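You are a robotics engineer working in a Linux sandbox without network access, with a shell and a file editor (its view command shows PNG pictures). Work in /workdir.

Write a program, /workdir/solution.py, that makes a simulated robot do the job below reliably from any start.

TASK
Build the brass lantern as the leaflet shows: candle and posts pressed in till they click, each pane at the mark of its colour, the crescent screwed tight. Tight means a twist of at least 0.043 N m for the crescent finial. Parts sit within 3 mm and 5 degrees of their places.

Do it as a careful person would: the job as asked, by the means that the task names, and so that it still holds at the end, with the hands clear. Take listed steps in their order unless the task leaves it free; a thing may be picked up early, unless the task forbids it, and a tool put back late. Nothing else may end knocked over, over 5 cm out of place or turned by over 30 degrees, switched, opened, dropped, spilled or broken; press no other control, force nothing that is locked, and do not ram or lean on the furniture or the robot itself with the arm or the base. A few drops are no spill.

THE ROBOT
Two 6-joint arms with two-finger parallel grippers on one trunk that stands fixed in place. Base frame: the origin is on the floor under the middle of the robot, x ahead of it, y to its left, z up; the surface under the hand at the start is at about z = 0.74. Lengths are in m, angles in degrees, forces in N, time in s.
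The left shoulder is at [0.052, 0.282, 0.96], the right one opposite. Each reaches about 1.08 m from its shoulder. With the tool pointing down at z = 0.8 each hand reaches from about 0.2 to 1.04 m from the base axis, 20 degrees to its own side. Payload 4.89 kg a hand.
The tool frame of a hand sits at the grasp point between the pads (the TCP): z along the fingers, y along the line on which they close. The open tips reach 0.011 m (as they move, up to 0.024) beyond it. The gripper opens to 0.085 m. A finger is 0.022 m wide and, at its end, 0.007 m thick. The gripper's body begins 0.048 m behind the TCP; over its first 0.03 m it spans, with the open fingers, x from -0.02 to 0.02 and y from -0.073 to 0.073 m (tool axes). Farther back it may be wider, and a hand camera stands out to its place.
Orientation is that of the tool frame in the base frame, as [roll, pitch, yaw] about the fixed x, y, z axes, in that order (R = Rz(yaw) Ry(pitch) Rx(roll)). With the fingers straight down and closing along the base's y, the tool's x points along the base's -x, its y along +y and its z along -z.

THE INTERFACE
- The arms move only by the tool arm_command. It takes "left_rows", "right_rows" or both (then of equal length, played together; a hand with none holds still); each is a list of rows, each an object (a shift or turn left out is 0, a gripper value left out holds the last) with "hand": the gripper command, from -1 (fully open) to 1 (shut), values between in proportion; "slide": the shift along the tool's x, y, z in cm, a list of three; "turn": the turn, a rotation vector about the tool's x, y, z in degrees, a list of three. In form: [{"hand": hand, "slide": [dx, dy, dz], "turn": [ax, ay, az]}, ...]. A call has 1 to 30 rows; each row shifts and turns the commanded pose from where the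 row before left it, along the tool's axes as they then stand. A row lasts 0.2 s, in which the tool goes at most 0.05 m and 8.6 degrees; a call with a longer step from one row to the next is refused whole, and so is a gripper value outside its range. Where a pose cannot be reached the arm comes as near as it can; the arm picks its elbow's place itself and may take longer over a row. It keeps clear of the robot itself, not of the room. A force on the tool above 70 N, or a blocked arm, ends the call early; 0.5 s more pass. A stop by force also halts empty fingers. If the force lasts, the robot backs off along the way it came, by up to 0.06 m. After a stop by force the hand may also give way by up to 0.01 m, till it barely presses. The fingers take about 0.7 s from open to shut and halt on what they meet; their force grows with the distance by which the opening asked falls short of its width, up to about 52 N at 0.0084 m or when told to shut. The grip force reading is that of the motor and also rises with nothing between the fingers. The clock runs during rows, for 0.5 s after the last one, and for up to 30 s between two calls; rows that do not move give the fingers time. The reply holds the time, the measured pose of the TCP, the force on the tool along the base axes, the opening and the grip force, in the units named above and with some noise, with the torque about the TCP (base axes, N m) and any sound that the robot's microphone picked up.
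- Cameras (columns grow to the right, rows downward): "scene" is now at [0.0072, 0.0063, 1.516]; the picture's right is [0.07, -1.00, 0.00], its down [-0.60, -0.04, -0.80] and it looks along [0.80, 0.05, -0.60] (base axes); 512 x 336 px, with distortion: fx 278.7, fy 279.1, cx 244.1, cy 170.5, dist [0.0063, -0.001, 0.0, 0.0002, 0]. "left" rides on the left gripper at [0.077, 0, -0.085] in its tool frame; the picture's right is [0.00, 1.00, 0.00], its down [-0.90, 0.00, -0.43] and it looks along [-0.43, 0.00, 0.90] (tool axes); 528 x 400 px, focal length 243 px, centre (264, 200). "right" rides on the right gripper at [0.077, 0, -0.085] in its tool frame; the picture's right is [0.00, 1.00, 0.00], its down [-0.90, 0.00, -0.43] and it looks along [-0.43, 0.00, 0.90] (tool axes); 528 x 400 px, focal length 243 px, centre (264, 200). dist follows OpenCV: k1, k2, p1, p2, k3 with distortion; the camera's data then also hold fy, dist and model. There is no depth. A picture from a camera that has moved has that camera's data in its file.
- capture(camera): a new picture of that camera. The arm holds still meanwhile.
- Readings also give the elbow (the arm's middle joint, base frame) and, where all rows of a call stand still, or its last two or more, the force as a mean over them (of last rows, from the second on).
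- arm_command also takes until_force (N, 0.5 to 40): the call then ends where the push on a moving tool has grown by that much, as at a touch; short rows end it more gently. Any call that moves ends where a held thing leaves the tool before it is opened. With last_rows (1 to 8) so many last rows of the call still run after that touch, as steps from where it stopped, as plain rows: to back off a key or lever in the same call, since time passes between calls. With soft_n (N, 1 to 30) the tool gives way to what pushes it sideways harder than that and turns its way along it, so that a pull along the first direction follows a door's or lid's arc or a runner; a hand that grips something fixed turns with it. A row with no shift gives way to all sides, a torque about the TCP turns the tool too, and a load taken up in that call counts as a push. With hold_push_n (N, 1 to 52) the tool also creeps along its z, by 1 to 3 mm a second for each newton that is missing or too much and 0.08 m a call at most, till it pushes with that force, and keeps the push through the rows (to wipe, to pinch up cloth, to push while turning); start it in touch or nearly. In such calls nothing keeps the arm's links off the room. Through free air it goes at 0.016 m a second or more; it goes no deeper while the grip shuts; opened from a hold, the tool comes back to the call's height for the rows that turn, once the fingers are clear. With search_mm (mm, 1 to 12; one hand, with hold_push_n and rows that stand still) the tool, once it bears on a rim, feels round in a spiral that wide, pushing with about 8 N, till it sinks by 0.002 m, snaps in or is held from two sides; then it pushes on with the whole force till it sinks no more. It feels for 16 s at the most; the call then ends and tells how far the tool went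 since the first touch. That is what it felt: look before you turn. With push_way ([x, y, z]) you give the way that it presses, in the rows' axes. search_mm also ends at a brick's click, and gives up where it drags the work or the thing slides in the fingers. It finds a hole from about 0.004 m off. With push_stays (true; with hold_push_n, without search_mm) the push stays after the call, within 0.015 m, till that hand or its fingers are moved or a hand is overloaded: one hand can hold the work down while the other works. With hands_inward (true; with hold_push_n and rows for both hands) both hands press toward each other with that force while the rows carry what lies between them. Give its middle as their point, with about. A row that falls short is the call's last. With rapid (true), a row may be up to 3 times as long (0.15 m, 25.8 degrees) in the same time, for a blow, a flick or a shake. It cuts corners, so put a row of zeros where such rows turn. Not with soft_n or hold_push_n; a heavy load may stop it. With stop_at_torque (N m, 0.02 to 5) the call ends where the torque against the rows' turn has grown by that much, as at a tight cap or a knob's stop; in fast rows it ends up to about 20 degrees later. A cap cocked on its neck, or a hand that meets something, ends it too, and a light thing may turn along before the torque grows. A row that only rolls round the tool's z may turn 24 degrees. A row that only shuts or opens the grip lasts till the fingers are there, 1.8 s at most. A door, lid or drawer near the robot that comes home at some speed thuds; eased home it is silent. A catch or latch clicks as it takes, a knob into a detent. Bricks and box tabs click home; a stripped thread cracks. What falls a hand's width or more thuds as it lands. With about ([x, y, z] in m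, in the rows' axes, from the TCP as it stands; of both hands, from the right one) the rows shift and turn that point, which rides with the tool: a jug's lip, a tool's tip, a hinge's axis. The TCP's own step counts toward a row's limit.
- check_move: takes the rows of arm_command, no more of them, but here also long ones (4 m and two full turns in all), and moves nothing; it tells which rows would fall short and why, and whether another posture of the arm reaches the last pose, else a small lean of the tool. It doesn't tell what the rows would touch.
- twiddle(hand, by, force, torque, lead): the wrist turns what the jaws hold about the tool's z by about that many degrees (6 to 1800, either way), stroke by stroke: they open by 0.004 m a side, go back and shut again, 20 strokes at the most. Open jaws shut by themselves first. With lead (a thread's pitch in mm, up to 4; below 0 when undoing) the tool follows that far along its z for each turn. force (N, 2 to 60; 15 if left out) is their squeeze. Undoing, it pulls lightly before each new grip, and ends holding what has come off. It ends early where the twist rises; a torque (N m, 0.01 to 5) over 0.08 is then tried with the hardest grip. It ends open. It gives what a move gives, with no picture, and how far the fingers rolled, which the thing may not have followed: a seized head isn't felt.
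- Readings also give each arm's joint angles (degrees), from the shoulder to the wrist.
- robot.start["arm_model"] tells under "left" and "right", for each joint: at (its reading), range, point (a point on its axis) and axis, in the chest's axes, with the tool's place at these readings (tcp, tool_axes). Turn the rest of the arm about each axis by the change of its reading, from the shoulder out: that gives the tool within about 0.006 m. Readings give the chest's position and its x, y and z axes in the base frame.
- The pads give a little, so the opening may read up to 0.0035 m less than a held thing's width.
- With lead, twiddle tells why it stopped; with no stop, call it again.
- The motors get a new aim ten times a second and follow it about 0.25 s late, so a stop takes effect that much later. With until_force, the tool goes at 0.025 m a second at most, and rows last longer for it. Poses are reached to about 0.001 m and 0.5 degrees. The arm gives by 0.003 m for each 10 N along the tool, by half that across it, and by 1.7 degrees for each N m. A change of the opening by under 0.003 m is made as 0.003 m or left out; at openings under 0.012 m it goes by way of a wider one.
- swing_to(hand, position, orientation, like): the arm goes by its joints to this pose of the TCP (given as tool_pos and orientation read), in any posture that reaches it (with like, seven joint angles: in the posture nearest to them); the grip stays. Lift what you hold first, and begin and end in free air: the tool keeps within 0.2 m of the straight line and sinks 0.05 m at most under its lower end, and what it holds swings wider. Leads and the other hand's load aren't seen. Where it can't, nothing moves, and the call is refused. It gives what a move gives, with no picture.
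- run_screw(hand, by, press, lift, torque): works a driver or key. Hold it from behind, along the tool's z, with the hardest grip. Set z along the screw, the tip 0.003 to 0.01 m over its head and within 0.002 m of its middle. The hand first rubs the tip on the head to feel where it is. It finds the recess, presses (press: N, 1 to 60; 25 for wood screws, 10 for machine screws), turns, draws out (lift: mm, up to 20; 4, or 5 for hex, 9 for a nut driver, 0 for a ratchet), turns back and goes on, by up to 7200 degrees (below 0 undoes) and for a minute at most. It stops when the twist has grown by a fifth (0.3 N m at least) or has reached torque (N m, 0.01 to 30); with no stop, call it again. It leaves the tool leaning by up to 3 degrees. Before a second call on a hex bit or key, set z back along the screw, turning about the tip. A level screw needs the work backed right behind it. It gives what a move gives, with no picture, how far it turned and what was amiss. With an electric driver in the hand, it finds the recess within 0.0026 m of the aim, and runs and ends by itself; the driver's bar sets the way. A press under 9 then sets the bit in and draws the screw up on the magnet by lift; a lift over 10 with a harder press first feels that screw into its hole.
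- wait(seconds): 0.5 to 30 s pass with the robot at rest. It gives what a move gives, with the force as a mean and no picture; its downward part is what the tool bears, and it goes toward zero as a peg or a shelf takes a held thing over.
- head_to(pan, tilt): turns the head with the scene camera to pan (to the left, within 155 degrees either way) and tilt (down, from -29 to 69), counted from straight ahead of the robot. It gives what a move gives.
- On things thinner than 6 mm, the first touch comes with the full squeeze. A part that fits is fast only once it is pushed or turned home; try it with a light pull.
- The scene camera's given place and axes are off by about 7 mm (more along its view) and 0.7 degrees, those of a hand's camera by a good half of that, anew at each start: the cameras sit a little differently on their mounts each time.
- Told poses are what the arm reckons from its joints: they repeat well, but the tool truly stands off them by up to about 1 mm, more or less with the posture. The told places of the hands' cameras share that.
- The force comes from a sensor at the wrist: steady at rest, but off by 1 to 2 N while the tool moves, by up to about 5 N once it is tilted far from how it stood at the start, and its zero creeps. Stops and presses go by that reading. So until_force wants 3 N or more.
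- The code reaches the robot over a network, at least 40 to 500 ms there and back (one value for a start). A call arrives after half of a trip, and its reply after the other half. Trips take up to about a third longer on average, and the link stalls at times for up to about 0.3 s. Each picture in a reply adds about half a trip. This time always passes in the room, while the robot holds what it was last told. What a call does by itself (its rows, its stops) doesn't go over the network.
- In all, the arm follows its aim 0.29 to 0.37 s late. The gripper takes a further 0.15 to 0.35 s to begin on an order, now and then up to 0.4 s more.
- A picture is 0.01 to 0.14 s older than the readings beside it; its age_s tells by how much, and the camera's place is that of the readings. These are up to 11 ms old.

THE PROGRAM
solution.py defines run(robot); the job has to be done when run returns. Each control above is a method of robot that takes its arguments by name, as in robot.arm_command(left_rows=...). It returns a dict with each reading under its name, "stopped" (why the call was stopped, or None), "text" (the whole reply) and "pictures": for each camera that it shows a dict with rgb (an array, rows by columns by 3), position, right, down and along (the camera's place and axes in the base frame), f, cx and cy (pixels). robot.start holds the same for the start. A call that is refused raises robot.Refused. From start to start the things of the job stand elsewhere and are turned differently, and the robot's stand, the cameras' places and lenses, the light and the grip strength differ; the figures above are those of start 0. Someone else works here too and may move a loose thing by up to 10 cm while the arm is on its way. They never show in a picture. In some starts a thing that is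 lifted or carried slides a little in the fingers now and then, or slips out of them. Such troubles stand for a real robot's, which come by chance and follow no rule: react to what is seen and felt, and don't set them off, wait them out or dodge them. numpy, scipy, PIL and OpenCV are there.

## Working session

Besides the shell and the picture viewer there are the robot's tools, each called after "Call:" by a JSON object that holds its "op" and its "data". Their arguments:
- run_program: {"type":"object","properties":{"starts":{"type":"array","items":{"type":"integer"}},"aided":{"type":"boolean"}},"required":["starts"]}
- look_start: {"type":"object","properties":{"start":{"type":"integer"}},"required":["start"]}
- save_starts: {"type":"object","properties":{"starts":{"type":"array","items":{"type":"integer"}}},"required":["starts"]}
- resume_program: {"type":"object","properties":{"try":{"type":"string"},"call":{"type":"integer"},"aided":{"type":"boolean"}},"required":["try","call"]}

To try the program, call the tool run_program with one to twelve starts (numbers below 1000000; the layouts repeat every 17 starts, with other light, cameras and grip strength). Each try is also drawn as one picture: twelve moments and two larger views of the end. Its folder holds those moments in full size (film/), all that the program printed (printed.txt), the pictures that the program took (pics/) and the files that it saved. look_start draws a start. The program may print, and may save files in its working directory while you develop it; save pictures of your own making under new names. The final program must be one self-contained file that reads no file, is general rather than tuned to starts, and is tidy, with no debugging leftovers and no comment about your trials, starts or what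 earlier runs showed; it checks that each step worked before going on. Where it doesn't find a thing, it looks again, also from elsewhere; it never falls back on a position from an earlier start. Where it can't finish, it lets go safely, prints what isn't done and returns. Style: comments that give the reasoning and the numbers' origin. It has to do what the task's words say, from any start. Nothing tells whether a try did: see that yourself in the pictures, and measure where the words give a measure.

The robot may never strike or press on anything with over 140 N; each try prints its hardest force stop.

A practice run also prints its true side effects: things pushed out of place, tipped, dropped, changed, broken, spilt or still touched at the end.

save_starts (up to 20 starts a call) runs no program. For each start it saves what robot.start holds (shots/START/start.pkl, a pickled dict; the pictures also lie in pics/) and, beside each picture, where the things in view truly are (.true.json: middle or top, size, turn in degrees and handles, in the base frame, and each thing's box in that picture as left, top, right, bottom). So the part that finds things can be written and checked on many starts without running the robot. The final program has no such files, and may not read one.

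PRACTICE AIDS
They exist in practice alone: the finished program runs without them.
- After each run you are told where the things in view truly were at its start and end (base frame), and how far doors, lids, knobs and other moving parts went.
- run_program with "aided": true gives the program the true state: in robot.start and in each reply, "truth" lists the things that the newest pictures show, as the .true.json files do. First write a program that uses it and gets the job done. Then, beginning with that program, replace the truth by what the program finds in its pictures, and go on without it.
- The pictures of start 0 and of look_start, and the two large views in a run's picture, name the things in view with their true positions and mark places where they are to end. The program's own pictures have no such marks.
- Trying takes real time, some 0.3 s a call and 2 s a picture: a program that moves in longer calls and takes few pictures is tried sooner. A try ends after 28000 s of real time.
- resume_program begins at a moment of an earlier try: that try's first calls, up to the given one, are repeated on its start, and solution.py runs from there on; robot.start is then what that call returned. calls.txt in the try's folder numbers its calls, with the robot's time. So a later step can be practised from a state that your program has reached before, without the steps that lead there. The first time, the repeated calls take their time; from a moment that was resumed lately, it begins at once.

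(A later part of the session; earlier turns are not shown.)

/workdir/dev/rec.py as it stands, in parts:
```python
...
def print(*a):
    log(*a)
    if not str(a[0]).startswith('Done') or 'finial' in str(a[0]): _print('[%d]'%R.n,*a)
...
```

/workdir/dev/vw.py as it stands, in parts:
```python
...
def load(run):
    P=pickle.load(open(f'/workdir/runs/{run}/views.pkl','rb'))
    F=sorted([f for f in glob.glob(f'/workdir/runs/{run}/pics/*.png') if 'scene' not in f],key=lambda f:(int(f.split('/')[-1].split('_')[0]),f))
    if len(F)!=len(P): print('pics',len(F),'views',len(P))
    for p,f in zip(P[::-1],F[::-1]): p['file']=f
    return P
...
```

```bash
cd /workdir && cat src/g_job.py
```

```text
# ---------------------------------------------------------------------------------------------
# The job
# ---------------------------------------------------------------------------------------------

# Where the parts' feet end up in the base's frame, felt by the hands on the finished lantern.
CANDLE_SEAT, CROWN_SEAT, DOME_SEAT, FINIAL_SEAT = (shift(z=mm * MM) for mm in (12.5, 108, 113.8, 187.8))
POST_SEATS = [turn("z", 60 * corner) @ shift(SOCKET_RADIUS, 0, 14.5 * MM) for corner in range(6)]
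PANE_SEATS = [turn("z", 30 + 60 * side) @ shift(SLOT_RADIUS, 0, 12 * MM) @ turn("z", 90) for side in range(6)]
SCREWING = {"hold_push_n": 2, "stop_at_torque": 0.08}  # a light push; the running thread takes under half this twist
TIGHT_TWIST = 0.1  # the 0.043 N m asked, with twice the sensor's noise and drift of 0.03 to spare
WORK_PLACE = (0.69, 0)  # both hands reach it from straight above, even at the finial's height
# Where to feel for a place that a part has missed (mm, mm, degrees); the lead-ins are over 1 mm wide.
FEELS = [(0, 0, 0), (0, 0, 2.5), (0, 0, -2.5), (1.3, 0, 0), (-1.3, 0, 0), (0, 1.3, 0), (0, -1.3, 0), (0, 0, 5),
         (0, 0, -5), (2.5, 0, 0), (-2.5, 0, 0), (1.3, 2.2, 0), (-1.3, -2.2, 0), (-1.3, 2.2, 0), (1.3, -2.2, 0)]
TRIES = 14


class Job:
    def __init__(self, robot):
        self.cell = Cell(robot)
        self.finder = Finder(self.cell)
        self.hands = Hands(self.cell, self.finder)
        self.base = self.finder.base
        self.to_do = ["base", "candle", "posts", "panes", "crown", "dome", "finial"]

    def persist(self, step, *args):
        """Repeats a step until it works; each try begins from what the last one left."""
        for self.cell.setbacks in range(TRIES):
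            try:
                self.finder.clear_doubts()
                return step(*args)
            except Trouble as trouble:
                if self.cell.setbacks == TRIES - 1 or isinstance(trouble, (Lost, BoxedIn)):
                    raise
                print(f"Trying again: {trouble}.")

    def build(self):
        finder, loose = self.finder, self.finder.loose
        finder.survey()
        self.persist(self.place_base)
        self.persist(finder.calibrate)
        self.done("base")
        self.add(loose["candle"], CANDLE_SEAT)
        self.done("candle")
        self.add_all(finder.posts, POST_SEATS, [None] * 6)
        self.done("posts")
        self.add_all(finder.panes, PANE_SEATS, finder.marks)
        self.done("panes")
        for name, seat in (("crown", CROWN_SEAT), ("dome", DOME_SEAT), ("finial", FINIAL_SEAT)):
            self.add(loose[name], seat)
            self.done(name)

    def add_all(self, parts, seats, marks):
        """Empties a rack: its near row first, into the seats farthest from it, so that the hand passes over little.
        A part that the others box in comes last."""
        rack, last = np.mean([part.middle for part in parts], 0), []
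        free = sorted(range(len(seats)), key=lambda k: -np.linalg.norm((self.base.frame @ seats[k])[:3, 3] - rack))
        for part in sorted(parts, key=lambda part: part.middle[0]):
            side = next(side for side in free if marks[side] == part.colour)
            free.remove(side)
            try:
                self.add(part, seats[side])
            except BoxedIn:
                last.append((part, seats[side]))
        for part, seat in last:
            self.persist(self.install, part, seat)

    def add(self, thing, seat):
        thing.berths.append((self.base, seat))
        self.persist(self.install, thing, seat)

    def done(self, step):
        self.to_do.remove(step)
        print(f"Done: {step}.")

    def place_base(self):
        """Sets the base where both hands reach it and there is room round it, if need be by moving loose parts."""
        finder, loose = self.finder, list(self.finder.loose.values())
        spot = finder.clear_spots(self.base, WORK_PLACE, movable=loose)[0]
        site = Thing("base", on_table(*spot, yaw_of(self.base.frame)))
        for thing in loose:
            nearest = np.linalg.norm(carry(thing.frame, thing.shape.skin)[:, :2] - spot, axis=1).min()
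            if self.cell.holder(thing) or nearest < 0.1 + 0.03 * (thing.name == "dome"):
                self.move(thing, finder.clear_spots(thing, thing.middle[:2], planned=[site]))
                finder.clear_doubts()
        if self.cell.holder(self.base) or apart(self.base.frame, site.frame)[0] > 0.025:
            self.move(self.base, [spot] + finder.clear_spots(self.base, spot))

    def move(self, thing, spots):
        if not self.cell.holder(thing):
            arm, grasp = next(self.hands.picks(thing, top_grasps(thing.kind) + side_grasps(thing)), (None, None))
            if not arm:
                if any(other.kind is thing.kind and other.on not in (None, self.base)
                       and 0 < np.linalg.norm(other.middle - thing.middle) < 0.15 for other in self.cell.things):
                    raise BoxedIn(f"the {thing.name} is boxed in")
                if thing.kind.depth and not thing.on and self.hands.drag(thing):
                    raise Trouble(f"the {thing.name} had to be drawn into the open")
                raise Trouble(f"no hand can grip the {thing.name}")
            self.hands.pick(arm, thing, grasp, lift=LOW)
        self.hands.set_down(self.cell.holder(thing), spots)

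    def approach(self, arm, thing, in_hand, seat):
        """The seat, turned as suits the arm, and the way from it to where the part is shown to the cameras.
        None if the hand has no room there."""
        kind, space = thing.kind, Space(self.cell, arm, spared=[thing])
        width, room, cargo = kind.top_grip[2] * MM, kind.top_grip[3] * MM, carry(in_hand, thing.shape.coarse_skin)

        def tool_for(turned):
            return self.base.frame @ turned @ inverse(in_hand)

        def cost(turned):
            roll = arm.side * joints_for(arm.side, tool_for(turned))[5]
            return abs(roll + 140) if kind.name == "finial" else arm.effort(tool_for(turned)) + abs(roll) / 400

        for turned in sorted((seat @ turn("z", angle) for angle in range(0, 360, kind.period)), key=cost):
            tool = tool_for(turned)
            way_out = [tool, tool @ shift(z=-0.02), tool @ BACKED]
            if lean_of(tool) > 135 and space.gap_at(way_out, width + 2 * room) > CLEAR:
                outward = self.base.frame[:3, :2] @ seat[:2, 3] if seat[:2, 3].any() else -tool[:3, 0] * [1, 1, 0]
                for aside, above in ((kind.aside, 0.02), (0.6 * kind.aside, 0.03), (0, 0.04)):
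                    away = shift(*(aside * outward / np.linalg.norm(outward) + (kind.depth + above) * UP))
                    if space.gap_at([away @ tool], width, cargo) > (TIGHT if aside else 0):
                        return turned, away
        return None

    def handing(self, giver, thing, given, opening, seat):
        """A grasp for the other hand and a pose for handing over, or None."""
        grasps = [grasp for grasp in top_grasps(thing.kind) if grasp.cost < 0.05 and share(given, opening, grasp)]
        # Best with the taker's jaws square to the giver's.
        for grasp in sorted(grasps, key=lambda grasp: round(abs(grasp.tool[:3, 1] @ given[:3, 1]), 1))[:4]:
            if self.approach(giver.other, thing, inverse(grasp.tool), seat):
                frame = self.hands.meeting(giver, thing, given, grasp)
                if frame is not None:
                    return grasp, frame
        return None

    def take(self, thing, seat):
        """Gets a part into a hand that can put it in: directly, by way of the other hand, or from a better place."""
        hands = self.hands
        for arm, grasp in hands.picks(thing, top_grasps(thing.kind)):
            if self.approach(arm, thing, inverse(grasp.tool), seat):
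                return hands.pick(arm, thing, grasp)
        for arm, grasp in hands.picks(thing, side_grasps(thing)):
            if self.handing(arm, thing, grasp.tool, grasp.width, seat):
                return hands.pick(arm, thing, grasp)
        self.move(thing, self.finder.clear_spots(thing, WORK_PLACE))
        raise Trouble(f"the {thing.name} had to be moved to where it can be gripped well")

    def install(self, thing, seat):
        cell = self.cell
        if not thing.home:
            if cell.holder(thing) and cell.holder(thing).attempts > 2:
                self.put_back(cell.holder(thing))
                raise Trouble(f"the {thing.name} is to be gripped anew")
            if not cell.holder(thing):
                self.take(thing, seat)
            arm = cell.holder(thing)
            arm.attempts += 1
            if not self.approach(arm, thing, arm.in_hand, seat):
                handing = self.handing(arm, thing, inverse(arm.in_hand), arm.opening, seat)
                if not handing:
                    self.put_back(arm)
                    raise Trouble(f"the {thing.name} can't be put in as it is held")
                self.hands.hand_over(arm, *handing)
                arm.other.attempts += 1
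            self.insert(cell.holder(thing), thing, seat)
        if thing.kind.press and not thing.clicked:
            self.push_home(thing)
        self.check(thing)

    def watch(self, arm, tools):
        """Brings the other hand's camera to where it adds most to the arm's own, clear of the arm's coming poses.
        The load will be measured at the first two of them."""
        cell, watcher, thing = self.cell, arm.other, arm.load
        swept = np.vstack([arm.balls(tool, arm.opening + 0.02) for tool in tools])
        space = Space(cell, watcher, spared=[thing], beside=swept)
        point = np.mean([(tool @ arm.in_hand)[:3, 3] for tool in tools[:2]], 0) + 0.03 * UP
        stations = [watcher.tool]
        for heading, tilt, distance in product((0, 30, 60, 90, 115), (20, 35), (0.23, 0.29, 0.35)):
            stations.append(viewpoint(point, heading * watcher.side, tilt, distance))
        stations = [station for station in stations if space.gap_at([station], FULL_OPENING) > 0.015]
        costs = np.array([0.25 * watcher.effort(station) + cell.whim() for station in stations])
        for tool in tools[:2]:
            thing.frame = tool @ arm.in_hand
            own = evidence(Sight(arm.eye, tool, arm.balls(tool)), thing, cell.things)
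            for k, station in enumerate(stations):
                sight = Sight(watcher.eye, station, np.vstack([arm.balls(tool), watcher.balls(station, FULL_OPENING)]))
                costs[k] += 0.5 * vagueness(own + evidence(sight, thing, cell.things), thing)
        thing.frame = arm.tool @ arm.in_hand
        for k in np.argsort(costs):
            if k == 0 and stations[0] is watcher.tool or cell.go(watcher, stations[k]):
                if watcher.opening < FULL_OPENING - 3 * MM:
                    cell.jaws(watcher, FULL_OPENING)
                return
        cell.park(watcher)

    def insert(self, arm, thing, seat):
        """Measures the load beside its place and again just over it, lowers it in, and lets go."""
        cell, hands, kind = self.cell, self.hands, thing.kind
        approach = self.approach(arm, thing, arm.in_hand, seat)
        if not approach:
            raise Trouble(f"the {thing.name} can't be put in as it is held")
        (seat, away), poised = approach, shift(z=kind.depth + 0.006)

        def tool_at(offset, feel=np.eye(4)):
            return offset @ self.base.frame @ seat @ feel @ inverse(arm.in_hand)

        cell.travel(arm, tool_at(away))
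        self.watch(arm, [arm.tool, tool_at(poised), tool_at(np.eye(4)), tool_at(np.eye(4)) @ BACKED])
        if not hands.measure(arm, arm, True, self.base) and arm.attempts < 3:  # in the end the touch has to tell
            raise Trouble(f"the {thing.name} can't be made out in the hand")
        cell.glide(arm, tool_at(away))
        if cell.glide(arm, tool_at(poised), 0.005, until_force=TOUCH):
            cell.glide(arm, tool_at(away), 0.005)
            raise Trouble(f"the {thing.name} met something on the way to its place")
        hands.measure(arm, arm, False, self.base)
        if kind.name == "finial":
            cell.travel(arm.other, arm.other.retreat)  # the screwing hand's camera will swing all round
            self.start_thread(arm, tool_at(poised))
            self.screw(arm)
        else:
            # A first miss more likely comes of a slide in the fingers, which calls for measuring anew.
            feels = [shift(x * MM, y * MM) @ turn("z", twist) for x, y, twist in FEELS[:1 if arm.attempts < 2 else None]
                     if kind.period != ROUND or not twist]
            self.sink(arm, [(tool_at(poised, feel), tool_at(np.eye(4), feel)) for feel in feels])
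            thing.frame = self.base.frame @ seat
        thing.on = self.base
        hands.let_go(arm, (kind.top_grip[2] + 2 * kind.top_grip[3]) * MM)

    def sink(self, arm, ways):
        """Tries the ways, each a poised and a seated tool pose, until the load goes in."""
        cell, thing = self.cell, arm.load
        for poised, seated in ways:
            cell.trim(arm, poised, arm.in_hand[:3, 3])
            thing.home, thing.clicked = self.press(arm, seated, thing.kind)
            if thing.home:
                return
            cell.glide(arm, shift(z=max(poised[2, 3] - arm.tool[2, 3], 0.005)) @ arm.tool, 0.004)
        cell.glide(arm, shift(z=0.012) @ arm.tool, 0.004)
        raise Trouble(f"the {thing.name} didn't go in")

    def press(self, arm, seated, kind):
        """Lowers the tool toward its seated pose, giving way sideways. Tells whether the part got down into
        its place, and whether it clicked."""
        cell, clicks = self.cell, bool(kind.press)
        cell.command(arm, STILL)
        rest, cell.heard = arm.force, []
        cell.glide(arm, shift(z=-0.002) @ seated, 0.0012, until_force=TOUCH)
        cell.command(arm, STILL)
        for _ in range(30):
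            push, height = arm.force - rest, arm.tool[2, 3] - seated[2, 3]
            clicked = any("snap" in sound for sound in cell.heard)
            # A click takes up to 45 N; on a rim 8 N are enough to know.
            down = height < kind.slack and push[2] > 2
            if (clicked or push[2] > 48 if clicks else down) or height < -0.01 or push[2] > 8 and not down:
                break
            sideways = np.clip(GIVE_ACROSS * push[:2], -MM, MM) * (abs(push[:2]) > 1)
            sink = 2.5 if push[2] < 1 else 1.8 if clicks and down else 1
            cell.follow(arm, [shift(*sideways, -sink * MM) @ arm.tool], settle=True)
        push = arm.force - rest
        cell.follow(arm, [shift(*GIVE_ACROSS * push[:2], GIVE_ALONG * max(push[2] - 1.5, 0)) @ arm.tool], settle=True)
        return down or clicked, clicked

    def push_home(self, thing):
        """Presses a part in with the fingertips on its shoulder, for when it slides in the grip before it clicks."""
        cell, (level, opening) = self.cell, thing.kind.press
        grasps = [Grasp(turn("z", spin) @ turn("y", tilt) @ DOWN, (0, 0, (level + 0.5) * MM), level * MM, opening, 7)
                  for spin, tilt in product(range(0, 360, ROUND), (0, 12, -12))]
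        arm, grasp = next(self.hands.picks(thing, grasps), (None, None))
        if not arm:
            raise Trouble(f"no hand can press on the {thing.name}")
        seated = thing.frame @ grasp.tool
        cell.travel(arm, seated @ BACKED, grasp.opening)
        cell.glide(arm, seated @ shift(z=-0.004), 0.005, until_force=TOUCH)
        cell.jaws(arm, opening * MM)
        thing.clicked = self.press(arm, seated, thing.kind)[1]
        cell.glide(arm, arm.tool @ shift(z=-0.003))
        self.hands.let_go(arm, grasp.opening)
        if not thing.clicked:
            raise Trouble(f"the {thing.name} didn't click")

    def check(self, thing):
        """Makes sure by both cameras, in doubt from more sides, that the part is where it was felt to go in."""
        cell, within = self.cell, inverse(self.base.frame) @ thing.frame

        def astray():
            return np.linalg.norm(thing.middle - carry(self.base.frame @ within, thing.shape.middle)) > 4.5 * MM

        lantern = Guess([other for other in cell.group(self.base) if other is not thing], (2, 2, 0, 0, 0, 1))
        part = Guess([thing], (1, 1, 1, 2, 2, 3), shift(*thing.frame[:3, 3]))
        fit([part, lantern], [cell.look(arm) for arm in cell.arms], cell.things, 6)
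        if thing.clicked:
            thing.frame = self.base.frame @ within
        elif thing.name != "finial" and part.points > 40 and (astray() or part.support < 0.25):
            thing.home, thing.doubted = False, True
            self.finder.clear_doubts()
            if thing.on is not self.base or astray():
                raise Trouble(f"the {thing.name} isn't seen in its place")
            thing.home = True

    def start_thread(self, arm, poised):
        """Sets the nut on the stud. It takes the thread 2.3 mm below the stud's top, which is less than its height
        in the hand is known to. So the top is felt first with the nut's flat underside, half way out to its edge."""
        cell = self.cell

        def touch(above):
            cell.trim(arm, above, arm.in_hand[:3, 3])
            cell.glide(arm, shift(z=-0.025) @ arm.tool, 0.0012, until_force=TOUCH)
            cell.command(arm, 2 * STILL, hold_push_n=3)  # the same push each time, so that the heights compare
            return arm.tool[2, 3]

        top = touch(poised @ shift(y=7 * MM))
        cell.glide(arm, shift(z=0.004) @ arm.tool)
        if touch(shift(z=arm.tool[2, 3] - poised[2, 3]) @ poised) > top - 1.2 * MM:
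            cell.command(arm, STILL, hold_push_n=3, search_mm=6)
        if arm.tool[2, 3] > top - 1.2 * MM:
            cell.glide(arm, shift(z=0.025) @ arm.tool, 0.004)
            raise Trouble("the finial didn't find the stud")

    def screw(self, arm):
        """Turns the finial down with a light push till it is tight. If it tightens too soon, or not at all,
        it has not taken the thread well and is taken off again."""
        cell, finial = self.cell, arm.load
        stud = shift(*finial.frame[:3, 3])
        # The first stroke is long and goes round the nut's own axis, so that it sits firmly before the hand lets go.
        turns = [stud @ turn("z", -angle) @ inverse(stud) @ arm.tool for angle in np.arange(7, 130 - arm.roll, 7)]
        strokes, untwisted = 0, arm.torque[2]
        stopped = cell.follow(arm, turns, **SCREWING)
        while not (stopped and self.is_tight(arm, untwisted)) and strokes < 24:
            if arm.roll > 110:
                self.regrip(arm, stud, -1)
                strokes, untwisted = strokes + 1, arm.torque[2]
            stopped = cell.command(arm, [{"turn": [0, 0, 10]}] * max(round((130 - arm.roll) / 10), 1), **SCREWING)
        # A sound thread takes 11 half turns after the first stroke.
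        if 6 < strokes < 24:
            finial.home = True
            return
        for _ in range(strokes + 3 if strokes < 24 else 0):
            if arm.roll < 0:
                self.regrip(arm, stud, 1)
            cell.command(arm, [{"turn": [0, 0, -10]}] * 15, hold_push_n=1)
        cell.glide(arm, shift(z=0.02) @ arm.tool, 0.004)
        raise Trouble("the finial didn't run down its thread")

    def regrip(self, arm, stud, way):
        """The open jaws roll by half a turn, come upright over the stud, and meet the crescent's faces again."""
        cell, finial, arm.load = self.cell, arm.load, None
        cell.jaws(arm, 0.045)
        upright = shift(*stud[:2, 3], arm.tool[2, 3]) @ turn("z", yaw_of(arm.tool @ DOWN)) @ DOWN
        cell.command(arm, [{"turn": [0, 0, 20 * way]}] * 9)
        cell.glide(arm, upright @ turn("z", 180))
        finial.frame = arm.tool @ inverse(top_grasps(finial.kind)[0].tool)
        arm.hold(finial)
        cell.jaws(arm, 0)

    def is_tight(self, arm, untwisted):
        """Inches on through the dome's play. The twist is read at rest, and counted from the reading at the grip."""
        for _ in range(18):
            self.cell.command(arm, [{"turn": [0, 0, 1]}] + STILL)
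            if arm.torque[2] - untwisted > TIGHT_TWIST:
                return True
        return False

    def put_back(self, arm):
        self.hands.set_down(arm, self.finder.clear_spots(arm.load, arm.load.middle[:2]))

    def stand_clear(self):
        """Sets down whatever is still held, and takes both hands away from the work."""
        failures = (Trouble, self.cell.robot.Refused)
        for arm in self.cell.arms:
            with suppress(*failures):
                if arm.load:
                    self.put_back(arm)
        for arm in self.cell.arms:
            with suppress(*failures):
                self.cell.park(arm)


def run(robot):
    job = Job(robot)
    try:
        job.build()
    except (Trouble, robot.Refused) as trouble:
        print(f"Giving up: {trouble}. Not done: {', '.join(job.to_do)}.")
    job.stand_clear()
```

```bash
cd /workdir && cat src/e_finder.py
```

```text
# ---------------------------------------------------------------------------------------------
# Finding the things
# ---------------------------------------------------------------------------------------------

# (x, y, heading, tilt, distance) of views that show the right half of the table from several sides.
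TOUR = [(0.68, -0.2, 20, -10, 0.42), (0.85, -0.25, -50, 5, 0.42), (0.98, -0.3, 0, 10, 0.38),
        (0.82, -0.25, 10, 0, 0.42), (0.85, -0.15, 55, 15, 0.4), (0.82, -0.1, 100, 0, 0.42)]
SECOND_TOUR = [(0.62, -0.05, 80, -15, 0.42), (0.65, -0.38, 0, -15, 0.42), (0.9, -0.45, -20, 5, 0.38),
               (1.0, -0.3, 35, 15, 0.36), (1.0, -0.05, 20, 15, 0.34), (0.85, -0.1, -30, -5, 0.36)]
# Shares of an outline that lie on edges: a solid in its place has 0.6 to 0.9, a misplaced one mostly under 0.3.
SURE, SUPPORTED = 0.56, 0.45


class Finder:
    def __init__(self, cell):
        self.cell = cell
        self.base, post_rack, pane_rack = Thing("base"), Thing("post rack"), Thing("pane rack")
        self.posts = [Thing("post", hole, post_rack, POST_HOLES) for hole in POST_HOLES]
        self.panes = [Thing("pane", groove, pane_rack, PANE_GROOVES) for groove in PANE_GROOVES]
        self.loose = {name: Thing(name) for name in ("crown", "dome", "candle", "finial")}
        cell.things = [self.base, post_rack, pane_rack, *self.loose.values(), *self.posts, *self.panes]
        for thing in cell.things:
            thing.doubted = not thing.on
        self.marks = None

    def views_from(self, arm, stations):
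        """Pictures from those stations (point, heading, tilt, distance) to which there is a way."""
        views, space = [], Space(self.cell, arm)
        for point, heading, tilt, distance in stations:
            tool = viewpoint(point, heading * arm.side, tilt, distance)
            if not arm.load and space.gap_at([tool], FULL_OPENING) > TIGHT:
                with suppress(NoWay):
                    self.cell.travel(arm, tool, FULL_OPENING)
                    views.append(self.cell.look(arm))
        return views

    def tour(self, stations):
        views = []
        for arm in self.cell.arms:
            if not arm.other.load:
                self.cell.park(arm.other)
            views += self.views_from(arm, [((x, y * arm.side, TABLE), *rest) for x, y, *rest in stations])
        return views

    def known(self):
        return [thing for thing in self.cell.things if not thing.doubted and not (thing.on and thing.on.doubted)]

    def doubted(self):
        return [thing for thing in self.cell.things if thing.doubted]

    def settle(self, thing, views, spread, alone=False):
        """Fits a thing, alone or with all that stands in it, to the nearest views, and gives the fitted guess."""
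        views = sorted(views, key=lambda view: -view.shows(*view.project(thing.middle[None])).sum()
                       + np.linalg.norm(view.camera[:3, 3] - thing.middle))[:7]
        guess = Guess([thing] if alone else self.cell.group(thing), spread)
        things = list(dict.fromkeys(self.known() + self.cell.group(thing.on or thing)))
        fit([guess], views, things, 6, view_spread=[1] * len(views))
        guess.support *= guess.points > 40
        return guess

    def standing(self, part, views):
        """The support for a part in its berth. In a rack it counts double, as brass hardly shows against wood."""
        support = self.settle(part, views, (1.5, 1.5, 1.5, 2, 2, 2)).support
        return support if part.on is self.base else min(2 * support, 1)

    def search(self, thing, views, table_map, enough):
        """Looks for a thing in its berths and all over the table, in each way that it can rest. Unless the best
        find has enough support the thing stays doubted, but is left there for a closer look."""
        group, trials = self.cell.group(thing), [(0, 0, thing.frame, None)]
        local = [inverse(thing.frame) @ member.frame for member in group]

        def put(frame):
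            for member, within in zip(group, local):
                member.frame = frame @ within

        for rest in thing.kind.rests:
            layout = [(member.shape, rest @ within) for member, within in zip(group, local)]
            for score, spot in table_map.search(layout, thing.period if lean_of(rest) < 1 else 360):
                put(spot @ rest)
                support = self.settle(thing, views, (6, 6, 0, 0, 0, 8)).support
                trials.append((score * support ** 2, support, thing.frame, None))
        for thing.on, thing.frame in self.cell.vacant(thing):
            support = self.standing(thing, views)
            trials.append((0.5 * support ** 2 * (support > SUPPORTED), support, thing.frame, thing.on))
        _, support, frame, thing.on = max(trials, key=lambda trial: trial[0])
        thing.doubted = support < enough
        put(frame)

    def looks_round(self, thing, distance=0.33):
        """Pictures from several sides of the place where a thing is thought to be, by the nearer hand if it can."""
        views, point = [], thing.middle
        stations = [(point, *slant, distance) for slant in ((-35, 0), (15, 15), (75, 0), (40, 25))]
        for arm in sorted(self.cell.arms, key=lambda arm: arm.side * point[1]):
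            if len(views) < 3:
                views += self.views_from(arm, stations)
        return views

    def survey(self):
        """Finds all things, and reads the colours of the marks and panes."""
        cell = self.cell
        views = [cell.view(arm, cell.robot.start) for arm in cell.arms]
        for count, stations in enumerate((TOUR, None, SECOND_TOUR, None) * 2):
            if count == 4:  # someone may have moved a thing between the pictures
                views = []
                for thing in cell.things:
                    thing.doubted = not thing.on
            if stations:
                views += self.tour(stations)
            else:  # a closer look at what is missing, or else at the colours
                for thing in self.doubted() or [self.base, self.panes[0].on]:
                    views += self.looks_round(thing)
            # Big things first: they show how the cameras sit, which sharpens the map for the small ones.
            for names in (("base",), ("post rack", "pane rack", "crown", "dome"), ("candle", "finial")):
                table_map = TableMap(views, self.known())
                for thing in self.doubted():
                    if thing.name in names:
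                        self.search(thing, views, table_map, SURE if stations else SUPPORTED)
                guesses = [Guess(cell.group(thing), (4, 4, 0, 0, 0, 3)) for thing in self.known() if not thing.on]
                if guesses:
                    fit(guesses, views, self.known(), 6, mount_spread=(3, 0.4))
            if not self.doubted() and self.read_colours(views):
                cell.floor, cell.to_edge = TABLE, table_map.distance_to_edge()
                cell.backdrop = table_map.backdrop(cell.things)
                across = TableMap.YS[cell.to_edge.any(0)]  # a wall can only stand beyond the table
                cell.left, cell.right = max(cell.left, across.max()), min(cell.right, across.min())
                return
        missing = ", ".join(thing.name for thing in self.doubted())
        raise Trouble(f"not found: {missing}" if missing else "the panes' colours don't match the marks")

    def read_colours(self, views):
        def colour(frame, ys, zs):
            points = carry(frame, [(0, y * MM, z * MM) for y, z in product(ys, zs)])
            u, v = np.hstack([view.eye.true_hues(view.rgb_at(points, self.cell.things)) for view in views])
            # With wood showing through it, blue glass comes as far as (0.6, 0.3); red begins at (1.2, -0.3).
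            return 0 if len(u) < 15 else RED if np.median(u) > 0.9 else BLUE if np.median(v) > -0.2 else GREEN

        marks = [colour(self.base.frame @ turn("z", 30 + 60 * side) @ shift(60.3 * MM), range(-12, 13, 4), [28])
                 for side in range(6)]
        colours = [colour(pane.frame @ turn("z", 90), (-10, 0, 10), range(35, 90, 10)) for pane in self.panes]
        if sorted(marks) != sorted(colours) or not all(marks):
            return False
        self.marks, self.base.shape, self.base.period = marks, base_shape(tuple(marks)), 360
        for pane, stuff in zip(self.panes, colours):
            pane.colour, pane.shape = stuff, pane_shape(stuff)
        return True

    def calibrate(self):
        """Measures how each camera sits on its hand. Near and far views from several sides tell a shift from a turn."""
        for arm in self.cell.arms:
            stations = [(-50, -12, 0.2), (0, -5, 0.33), (30, 20, 0.2), (110, -12, 0.2), (70, 0, 0.28)]
            views = self.views_from(arm, [(self.base.middle, *station) for station in stations])
            if len(views) > 2 and not self.base.doubted:
                fit([Guess([self.base], (4, 4, 0, 0, 0, 3))], views, self.known(), 8, (3, 0.4), [0.3] * len(views))

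    def clear_doubts(self):
        """Finds all doubted things again. With one hand full the other may not get to see them all,
        but only the base can't wait."""
        for thing in self.cell.things:
            if thing.doubted:
                try:
                    found = self.find_again(thing)
                finally:
                    self.cell.floor = TABLE
                if not found and (thing is self.base or not any(arm.load for arm in self.cell.arms)):
                    raise Lost(f"the {thing.name} can't be found")

    def find_again(self, thing):
        """Looks for a thing that may have moved or fallen: round where it was, and then all over the table.
        Each tour begins with new pictures, as the thing may have moved on since the last."""
        cell, foot, views = self.cell, thing.frame[:3, 3], []
        before = Guess(cell.group(thing), np.zeros(6))
        for arm in cell.arms:
            if padded(arm.balls())[:, 2].min() < ABOVE_ALL + 0.03 and not arm.load:
                cell.park(arm)
        for stations in (None, None, TOUR, None, SECOND_TOUR + TOUR, None, TOUR, None):
            cell.floor, enough = ABOVE_ALL, SUPPORTED if views and not stations else SURE
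            views = self.tour(stations) if stations else views + self.looks_round(thing)
            if not views:
                continue
            thing.doubted = self.settle(thing, views, (3, 3, 0, 0, 0, 3)).support < SURE + 0.1
            if thing.doubted:
                self.search(thing, views, TableMap(views, self.known()), enough)
                if thing.kind.depth and not thing.on:  # one of the small parts
                    poses = leaning_poses(thing, views, self.known(), cell.backdrop)
                    self.choose(thing, [thing.frame] + poses, views, foot)
                elif thing.doubted and "rack" in thing.name:
                    self.take_stock(thing, views)
            lying = thing.kind.side_grip and not (thing.doubted or thing.on)
            if lying and all(other.kind.side_grip for other in self.doubted()):
                # Nothing tall is astray, so the hand can go low. Only from there do a post's two ends look different.
                cell.floor = TABLE
                near = self.looks_round(thing, 0.17)
                self.choose(thing, [thing.frame], near if len(near) > 1 else near + views, foot)
                views += near
            if not thing.doubted:
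                return True
        before.undo()
        return False

    def take_stock(self, rack, views):
        """If the rack itself is where it is thought to be, the parts that aren't seen in it are to be looked for."""
        if self.settle(rack, views, np.zeros(6), alone=True).support > SUPPORTED:
            for part in self.cell.group(rack)[1:]:
                if self.standing(part, views) < SUPPORTED:
                    part.on, part.doubted = None, True

    def choose(self, thing, frames, views, foot):
        """Leaves a loose part in the best fit from some poses, each tried both ways round. A pane looks the same
        both ways; it will have toppled away from where its foot came down."""
        flip, trials = shift(*thing.shape.middle) @ turn("y", 180) @ shift(*-thing.shape.middle), []

        def best_of(starts):
            for thing.frame in (start @ way for start in starts for way in (np.eye(4), flip)):
                guess = self.settle(thing, views, (4, 4, 4, 8, 8, 8))
                likelier = np.linalg.norm(thing.frame[:2, 3] - foot[:2]) < np.linalg.norm(thing.middle[:2] - foot[:2])
                trials.append((guess.merit * (1.06 if likelier else 1), guess.support, thing.frame))
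            _, support, thing.frame = max(trials, key=lambda trial: trial[0])
            thing.doubted = support < SUPPORTED

        best_of(frames)
        for _ in range(3 if thing.name in ("post", "pane") else 0):  # their long edges fit all along their length
            last = thing.frame
            best_of([last @ shift(z=mm * MM) for mm in (-24, -13, -6, 0, 6, 13, 24)])
            if thing.frame is last:
                break
        laid = thing.laid()
        if abs(carry(laid, thing.shape.corners) - carry(thing.frame, thing.shape.corners)).max() < 3 * MM:
            thing.frame = laid

    def clear_spots(self, thing, wanted, movable=(), planned=(), pitch=7):
        """Places on the table for a thing, best first: near the wanted one, and a hand's width from the edge and
        the other things, more from tall ones. The movable things count for less, planned ones as if they were there."""
        xs, ys = np.meshgrid(TableMap.XS, TableMap.YS, indexing="ij")
        cost = 0.25 * np.hypot(xs - wanted[0], ys - wanted[1]) + 1.5 * np.maximum(0.21 - self.cell.to_edge, 0)
        cost[self.cell.to_edge < 0.11] = np.inf
        if thing is self.base:  # an arm can work on the lantern's top up to 0.84 m away, if the other can make room
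            cost += 4 * np.maximum(np.hypot(xs - shoulder(1)[0], abs(ys) - shoulder(1)[1]) - 0.84, 0)
            cost += 2 * np.maximum(abs(ys) - 0.13, 0)
        else:  # within these bounds a part can be gripped whichever way it comes to lie
            cost += np.maximum(abs(ys) - 0.3, 0) + np.maximum(abs(xs - 0.75) - 0.15, 0)
        for other in [*self.cell.things, *planned]:
            if not other.on and not self.cell.holder(other) and other is not thing:
                group = self.cell.group(other)
                distance = TableMap.distance_to(group)
                tall = any(member.middle[2] > TABLE + 0.03 for member in group)
                crowding = 2 * np.maximum(0.14 - distance, 0) + tall * np.maximum(0.19 - distance, 0)
                crowding[distance < thing.shape.radius + 0.012] = np.inf
                cost += np.minimum(crowding, 0.11) if other in movable else crowding
        xs, ys, cost = (layer[::pitch, ::pitch].ravel() for layer in (xs, ys, cost))
        return [(xs[k], ys[k]) for k in np.argsort(cost) if np.isfinite(cost[k])]
```

```bash
cd /workdir && awk -F'[][]' '$2>=585 && $2<=705' runs/046_start171/log.txt | cut -c1-220 | head -150
```

```text
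[60 109s] choose finial  [642.4 269.1 745. ] axis [-0.94, 0.28, -0.22] [(362, 0.78), (345, 0.19)] truth None
[68 122s] pick base right tilt 0 w 43.3 [] F [  0.5  -0.3 -12.3]
[589 1196s] pick pane right tilt 0 w 4.3 [] F [ 0.2 -1.  -0.4]
[589 1196s] DROP pane at 1 of 32 (0.05 of 0.46 m) [765.3 -98.9 793.7]
[591 1203s] Trying again: the pane slipped out of the right hand.
[601 1219s] search pane NOT FOUND [(163, 0.11), (87, 0.08)]
[601 1219s] choose pane NOT FOUND [ 821.9 -148.9  789. ] axis [0.32, -0.05, -0.95] [(189, 0.01), (208, 0.02), (68, 0.37), (65, 0.34), (64, 0.41), (65, 0.34), (47, 0.32), (46, 0.39), (56, 0.32), (56, 0.37), (66, 0.37), (6
[609 1236s] search pane NOT FOUND [(299, 0.09), (146, 0.05)]
[609 1236s] choose pane NOT FOUND [ 833.3 -145.8  763.1] axis [0.41, 0.09, -0.91] [(159, 0.32), (162, 0.29), (121, 0.34), (109, 0.3), (86, 0.35), (86, 0.38), (85, 0.33), (84, 0.33), (96, 0.29), (97, 0.35), (103, 0.24), (
[635 1280s] search pane NOT FOUND [(242, 0.09), (120, 0.06)]
[635 1280s] choose pane NOT FOUND [ 827.8 -145.2  776. ] axis [0.35, 0.22, -0.91] [(110, 0.23), (110, 0.24), (112, 0.3), (114, 0.32), (91, 0.27), (96, 0.29), (110, 0.26), (99, 0.3), (111, 0.19), (107, 0.26), (117, 0.2), 
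[643 1301s] search pane NOT FOUND [(284, 0.14), (150, 0.06)]
[643 1301s] choose pane  [ 842.5 -141.8  732.5] axis [-0.4, -0.12, 0.91] [(142, 0.39), (143, 0.38), (126, 0.42), (137, 0.31), (177, 0.3), (174, 0.31), (149, 0.37), (151, 0.34), (138, 0.37), (141, 0.38), (99, 0.42), (100,
[643 1301s] choose pane  [ 844.2 -142.1  728.5] axis [0.41, 0.14, -0.9] [(74, 0.76), (71, 0.76), (84, 0.43), (83, 0.44), (76, 0.64), (76, 0.66), (69, 0.77), (74, 0.75), (58, 0.85), (59, 0.87), (43, 0.83), (37, 0.89), (0,
[643 1301s] BOXED the pane is boxed in
[652 1333s]  close pane False [(9.0, [0.6, -0.6, 1.0]), (18.3, [0.0, -1.1, 0.0]), (18.3, [0.2, -1.9, 0.3])]
[652 1333s] Trying again: the grip missed the pane.
[662 1348s] search pane rack [ 793.9 -210.8  753. ] [(1399, 0.66)]
[671 1363s] search pane [ 760.5 -210.5  797.6] [(158, 0.44), (159, 0.02), (111, 0.05)]
[677 1376s]  close pane False [(18.3, [-0.2, -1.1, 0.9]), (18.3, [-0.5, -1.5, 0.4]), (18.3, [0.0, -1.6, 0.0])]
[677 1376s] Trying again: the grip missed the pane.
[696 1404s] search pane [ 760.2 -210.4  797.5] [(158, 0.44), (156, 0.02), (116, 0.05)]
[702 1417s]  close pane False [(18.7, [0.4, -1.2, 1.4]), (18.7, [-0.2, -1.6, 0.3]), (18.7, [0.5, -1.2, 0.3])]
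[702 1417s] Trying again: the grip missed the pane.
```

```bash
cd /workdir && cat dev/rec.py | head -120; sed -n 640,682p runs/046_start171/calls.txt | cut -c1-200
```

```text
# ---- dev only: logging and recording
import pickle,time,traceback,resource
np.set_printoptions(precision=1,suppress=True,linewidth=200)
STOP_AFTER=None
class Rec:
    def __init__(s,robot): s.r=robot; s.start=robot.start; s.Refused=robot.Refused; s.n=0; s.clock=0; s.truth=robot.start.get('truth',[]); s.last=robot.start
    def arm_command(s,**k):
        r=s.r.arm_command(**k); s.n+=1; s.clock=r['clock']; s.last=r
        CALLS.append(dict(n=s.n,k={a:b for a,b in k.items()},r={a:b for a,b in r.items() if a not in('pictures','text','truth')}))
        odd={a:b for a,b in r.items() if not a.startswith(('left_','right_','chest','head','right joints','left joints','stopped')) and a not in('stops so far','text','truth','pictures','clock','taken')}
        if odd and odd!={'heard':'snap'}: print('ODD',odd)
        if r['stopped'] and 'as much as was asked' not in r['stopped']: log('STOP',r['stopped'][:200])
        return r
    def capture(s,**k):
        r=s.r.capture(**k); s.n+=1; s.truth=r.get('truth',[]); return r
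R=None; PICS=[]; CALLS=[]
LOG=open('log.txt','w'); _print=print
def log(*a): _print('[%d %.0fs]'%(R.n,R.clock),*a,file=LOG,flush=True)
def print(*a):
    log(*a)
    if not str(a[0]).startswith('Done') or 'finial' in str(a[0]): _print('[%d]'%R.n,*a)
def state(cell): return [(t.name,t.colour,t.frame,cell.things.index(t.on) if t.on else None,t.doubted) for t in cell.things]
_view=Cell.view
def view(self,arm,reply):
    v=_view(self,arm,reply)
    PICS.append(dict(n=R.n,h=arm.name,tools={a.name:a.tool for a in self.arms},w={a.name:a.opening for a in self.arms},mount=arm.eye.mount,hue=arm.eye.cloth_hue,state=state(self),truth=R.truth,
        load={a.name:self.things.index(a.load) for a in self.arms if a.load}))
    return v
Cell.view=view
def true_off(t):
    c=[x for x in R.truth if t.name in x['name'] and ('rack' in x['name'])==('rack' in t.name)]
    if not c: return None
    x=min(c,key=lambda x:np.linalg.norm(x['centre']-t.middle)); return ((np.array(x['centre'])-t.middle)*1e3,x['tilt'])
def mmdeg(a,b): s=step_between(a,b); return np.r_[s[:3]*1e3,np.degrees(s[3:])]
_fit=fit; LAST=[]
def fit(guesses,*a,**k):
    _fit(guesses,*a,**k); LAST.append([(g.things[0].name,g.points,round(float(g.support),2)) for g in guesses])
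def wrap(cls,name,before,after):
    f=getattr(cls,name)
    def g(self,*a,**k):
        b=before(self,*a,**k); LAST.clear()
        r=f(self,*a,**k); after(self,b,r,*a,**k); return r
    setattr(cls,name,g)
no=lambda *a,**k:None
wrap(Finder,'search',no,lambda s,b,r,t,*a:log('search',t.name,'NOT FOUND' if t.doubted else t.middle*1e3,[l[0][1:] for l in LAST]))
wrap(Finder,'choose',no,lambda s,b,r,t,*a:log('choose',t.name,'NOT FOUND' if t.doubted else '',t.middle*1e3,'axis',t.frame[:3,2].round(2).tolist(),[l[0][1:] for l in LAST],'truth',true_off(t)))
wrap(Finder,'calibrate',no,lambda s,b,r:log('calib',LAST,[mmdeg(MOUNT,a.eye.mount) for a in s.cell.arms],'base',s.base.middle*1e3,true_off(s.base)))
wrap(Finder,'survey',no,lambda s,b,r:log('survey',LAST[-1],[mmdeg(MOUNT,a.eye.mount) for a in s.cell.arms],s.marks))
wrap(Hands,'pick',lambda s,a,t,g,**k:t.frame,lambda s,b,r,a,t,g,**k:log('pick',t.name,a.name,'tilt %.0f'%(180-lean_of(a.tool)),'w %.1f'%(a.opening*1e3),LAST,'F',a.force))
wrap(Hands,'measure',lambda s,a,*k,**kk:(a.in_hand,s.finder.base.frame),lambda s,b,r,a,ref,rough,*k:log(' measure',r,'rough' if rough else 'fine',mmdeg(b[0],a.in_hand),'base',mmdeg(b[1],s.finder.base.frame)[[0,1,5]],' '.join('%d/%.2f'%l[0][1:] for l in LAST),LAST[-1][1:],'truth',true_off(a.load)))
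TR=[]
_follow=Cell.follow
def follow(self,arm,tools,settle=False,**o):
    r=_follow(self,arm,tools,settle,**o)
    if settle: TR.append((arm.tool,arm.force))
    return r
Cell.follow=follow
def pre(s,a,seated,c): TR.clear(); return a.force,((a.tool@a.in_hand)[:2,3]-(seated@a.in_hand)[:2,3])*1e3 if a.load else 0
wrap(Job,'press',pre,lambda s,b,r,a,seated,c:log(' press',r,'start',b[1],' '.join('(%.1f %.1f %.1f|%.0f %.0f %.0f)'%(*(T[:3,3]-seated[:3,3])*1e3,*(F-b[0])) for T,F in TR)))
wrap(Job,'start_thread',lambda s,a,p:R.n,lambda s,b,r,a,p:log(' thread',' '.join('%s(%.1f %.1f %.1f|%.1f)'%('S' if 'search_mm' in c['k'] else 'H' if 'hold_push_n' in c['k'] else '',*(np.array(c['r'][a.name+'_tool_pos'])-p[:3,3])*1e3,c['r'][a.name+'_ft_force'][2]) for c in CALLS if c['n']>b and len(c['k'])>1)))
wrap(Job,'check',no,lambda s,b,r,t:log(' check',t.name,LAST[:3],'truth',true_off(t)))
wrap(Hands,'close_on',no,lambda s,b,r,a,t,g:log(' close',t.name,r,[(round(c['r'][a.name+'_width']*1e3,1),c['r'][a.name+'_ft_force']) for c in CALLS[-3:]]) if not r or a.other.load else 0)
wrap(Job,'is_tight',no,lambda s,b,r,a,z:log(' tight',r,a.torque[2],z,a.tool[2,3]))
wrap(Job,'move',no,lambda s,b,r,t,sp:log('moved',t.name,t.middle*1e3))
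wrap(Job,'push_home',no,lambda s,b,r,t:print('pushed home',t.name))
_done=Job.done
def done(self,step):
    _done(self,step); log('cpu %.0f mem %.0f'%(time.process_time(),resource.getrusage(0).ru_maxrss/1024))
    pickle.dump(dict(n=R.n,state=state(self.cell),marks=self.finder.marks,mounts=[a.eye.mount for a in self.cell.arms],hues=[a.eye.cloth_hue for a in self.cell.arms]),open('state_%s.pkl'%step,'wb'))
    if step==STOP_AFTER: raise SystemExit
Job.done=done
_run=run
def run(robot):
    global R; R=Rec(robot)
    try: _run(R)
    except SystemExit: pass
    except Exception: print(traceback.format_exc())
    pickle.dump(PICS,open('views.pkl','wb')); pickle.dump(CALLS,open('calls.pkl','wb'))
640 1298.9 s arm_command
641 1299.0 s capture
642 1301.3 s arm_command
643 1301.3 s capture
644 1315.6 s arm_command
645 1318.0 s arm_command
646 1318.0 s capture
647 1319.1 s arm_command
648 1321.4 s arm_command
649 1322.7 s arm_command
650 1328.4 s arm_command
651 1329.5 s arm_command
652 1332.7 s arm_command
653 1336.5 s arm_command
654 1339.1 s arm_command
655 1341.0 s arm_command
656 1341.0 s capture
657 1343.5 s arm_command
658 1343.5 s capture
659 1346.2 s arm_command
660 1346.2 s capture
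661 1348.5 s arm_command
662 1348.5 s capture
663 1353.2 s arm_command
664 1355.6 s arm_command
665 1355.7 s capture
666 1358.1 s arm_command
667 1358.2 s capture
668 1360.8 s arm_command
669 1360.9 s capture
670 1363.1 s arm_command
671 1363.2 s capture
672 1366.6 s arm_command
673 1369.2 s arm_command
674 1369.3 s capture
675 1370.3 s arm_command
676 1372.7 s arm_command
677 1375.8 s arm_command
678 1379.4 s arm_command
679 1382.1 s arm_command
680 1384.0 s arm_command
681 1384.0 s capture
682 1386.5 s arm_command
```

```bash
cd /workdir && cat dev/vw.py; cat dev/crop.py; ls runs/046_start171/pics | awk -F_ '$1>=640 && $1<=680' | tr '\n' ' '
```

```text
# viewer for recorded runs: python vw.py RUN n1 n2 ... [-s scale] [-c name]
from off import *
import sol
def load(run):
    P=pickle.load(open(f'/workdir/runs/{run}/views.pkl','rb'))
    F=sorted([f for f in glob.glob(f'/workdir/runs/{run}/pics/*.png') if 'scene' not in f],key=lambda f:(int(f.split('/')[-1].split('_')[0]),f))
    if len(F)!=len(P): print('pics',len(F),'views',len(P))
    for p,f in zip(P[::-1],F[::-1]): p['file']=f
    return P
def things_of(state,marks=None):
    T=[Thing(n,F) for n,c,F,on,d in state]
    for t,(n,c,F,on,d) in zip(T,state):
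        t.on=T[on] if on is not None else None; t.colour=c; t.doubted=d
        if c: t.shape=pane_shape(c)
    return T
class E: pass
def view_of(p,eyes=None):
    rgb=cv2.imdecode(p['png'],cv2.IMREAD_COLOR) if 'png' in p else cv2.imread(p['file'])[:,:,::-1].copy()
    e=eyes.setdefault(p['h'],Eye(rgb)) if eyes is not None else Eye(rgb)
    e.mount=p['mount']; e.cloth_hue=p['hue']
    B=np.vstack([arm_balls(SIDE[h],joints_for(SIDE[h],p['tools'][h]),p['w'][h])[1] for h in SIDE])
    v=View(e,p['tools'][p['h']],B,rgb); v.raw=rgb; v.n=p['n']; return v
if __name__=='__main__':
    import argparse; a=argparse.ArgumentParser(); a.add_argument('run'); a.add_argument('n',type=int,nargs='+'); a.add_argument('-s',type=int,default=1); a.add_argument('-c'); a.add_argument('-r',type=int,default=60); a.add_argument('-k',type=int,default=2); a.add_argument('--raw',action='store_true'); a.add_argument('--next',action='store_true'); a=a.parse_args()
    P=load(a.run); ims=[]
    for n in a.n:
        k=min(range(len(P)),key=lambda k:abs(P[k]['n']-n)); p=P[k]; v=view_of(p); T=things_of(p['state'])
        if a.next:
            k2=next(j for j in range(k,len(P)) if P[j]['n']>p['n']+1); q=P[k2]; T=things_of(q['state'])
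            for h,i in q['load'].items(): T[i].frame=p['tools'][h]@inverse(q['tools'][h])@T[i].frame
        which=[t for t in T if t.name==a.c] if a.c else None
        if a.c and p['load'] and any(T[i].name==a.c for i in p['load'].values()): which=[T[i] for i in p['load'].values()]
        print(p['n'],p['h'])
        if a.c:
            c=v.project(which[0].middle[None])[0][0]; lo=(np.clip(c-a.r,0,np.array([528,400])-2*a.r)*a.s).astype(int)
            im=(cv2.resize(v.raw,None,fx=a.s,fy=a.s,interpolation=cv2.INTER_CUBIC) if a.raw else overlay(v,T,which,a.s)[::-1,::-1])[lo[1]:lo[1]+2*a.r*a.s,lo[0]:lo[0]+2*a.r*a.s][::-1,::-1]
        else: im=cv2.resize(v.raw,None,fx=a.s,fy=a.s,interpolation=cv2.INTER_CUBIC)[::-1,::-1] if a.raw else overlay(v,T,None,a.s)
        ims.append(im)
    mont(ims,'/workdir/view/a.png',min(a.k,len(ims)),1)
from vw import *
def crops(run,lo,hi,c,r=55,k=3,most=4):
    ims=[]
    for p in load(run):
        if lo<=p['n']<=hi:
            v=view_of(p); px,d=v.project(np.array([c]))
            if v.shows(px,d)[0] and d[0]<.55:
                q=px[0].round().astype(int); R=int(r*.33/max(d[0],.17))
                pad=np.pad(v.raw,((R,R),(R,R),(0,0)))[q[1]:q[1]+2*R,q[0]:q[0]+2*R]
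                im=cv2.resize(pad,(2*r*k,2*r*k),interpolation=cv2.INTER_CUBIC)[::-1,::-1].copy()
                cv2.putText(im,'%d %.2f'%(p['n'],d[0]),(5,20),0,.6,(255,255,255),2); ims.append(im)
    return (ims+[np.zeros_like(ims[0])]*most)[:most]
if __name__=='__main__':
    ims=crops('043_start166',371,378,(.779,.176,.747))+crops('043_start164',782,790,(.84,-.256,.768))+crops('043_start164',829,836,(.84,-.256,.768))+crops('043_start165',377,386,(1.09,.249,.747),r=55)
    mont(ims,'/workdir/view/a.png',4,1)
650_right.json 650_right.png 652_right.json 652_right.png 655_right.json 655_right.png 657_right.json 657_right.png 659_right.json 659_right.png 661_right.json 661_right.png 663_right.json 663_right.png 665_right.json 665_right.png 668_left.json 668_left.png 670_left.json 670_left.png 672_left.json 672_left.png 674_left.json 674_left.png 676_left.json 676_left.png 678_left.json 678_left.png 
```

```bash
cd /workdir/dev && export OMP_NUM_THREADS=1 OPENBLAS_NUM_THREADS=1 && python vw.py 046_start171 646 656 660 674 --raw -s 1 -k 2; python - <<'E'
import pickle,numpy as np
np.set_printoptions(precision=3,suppress=True,linewidth=200)
C=pickle.load(open('/workdir/runs/046_start171/calls.pkl','rb'))
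for c in C:
    if 644<=c['n']<=653 or 672<=c['n']<=678:
        r=c['r']; print(c['n'],list(c['k']),r['right_tool_pos'],r['right_orientation'],r['right_width'],r['right_ft_force'],(r['stopped'] or '')[:80])
E
```

```text
646 right
656 right
660 right
674 right
644 ['right_rows'] [0.714, -0.2405, 0.9407] [-179.8, 25.0, -139.9] 0.0187 [0.6, -1.0, 0.4] 
645 ['right_rows'] [0.7632, -0.2118, 0.8991] [-179.9, 0.2, -90.1] 0.0187 [0.3, -1.1, 1.0] 
647 ['right_rows'] [0.7635, -0.2118, 0.89] [179.8, -0.1, -89.7] 0.0187 [0.0, -1.8, 1.1] 
648 ['right_rows', 'until_force'] [0.7626, -0.2119, 0.8491] [179.7, -0.1, -89.6] 0.0187 [0.7, -1.7, 1.3] 
649 ['right_rows', 'until_force'] [0.7632, -0.2119, 0.8451] [-179.7, -0.1, -90.1] 0.0187 [-0.5, -1.8, 0.5] 
650 ['right_rows'] [0.7633, -0.2118, 0.8453] [-179.5, -0.1, -89.6] 0.009 [0.6, -0.6, 1.0] 
651 ['right_rows'] [0.7633, -0.212, 0.844] [180.0, 0.0, -90.1] 0.0183 [0.0, -1.1, 0.0] 
652 ['right_rows'] [0.7631, -0.2116, 0.8998] [180.0, -0.1, -90.1] 0.0183 [0.2, -1.9, 0.3] 
653 ['right_rows'] [0.5497, -0.3402, 1.0186] [179.7, 0.1, -179.8] 0.0183 [0.3, -1.6, 0.6] 
672 ['right_rows'] [0.6479, -0.3055, 0.9631] [-179.9, 25.2, -139.8] 0.0183 [1.0, 0.0, 0.6] 
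673 ['right_rows'] [0.7522, -0.2094, 0.8984] [-175.3, -0.8, -91.4] 0.0183 [-1.0, -2.0, 0.8] 
675 ['right_rows'] [0.7533, -0.2094, 0.8893] [-175.3, -0.8, -91.0] 0.0183 [-0.2, -1.1, 0.9] 
676 ['right_rows', 'until_force'] [0.7559, -0.2113, 0.8578] [-175.3, -0.8, -91.0] 0.0183 [-0.5, -1.5, 0.4] stopped in row 8 (right hand): the force on the tool changed by as much as was a
677 ['right_rows'] [0.752, -0.2103, 0.9129] [-175.3, -0.7, -91.0] 0.0183 [0.0, -1.6, 0.0] 
678 ['right_rows'] [0.5501, -0.3406, 1.0209] [179.9, -0.3, -179.9] 0.0183 [0.9, -1.2, 0.1] 
```

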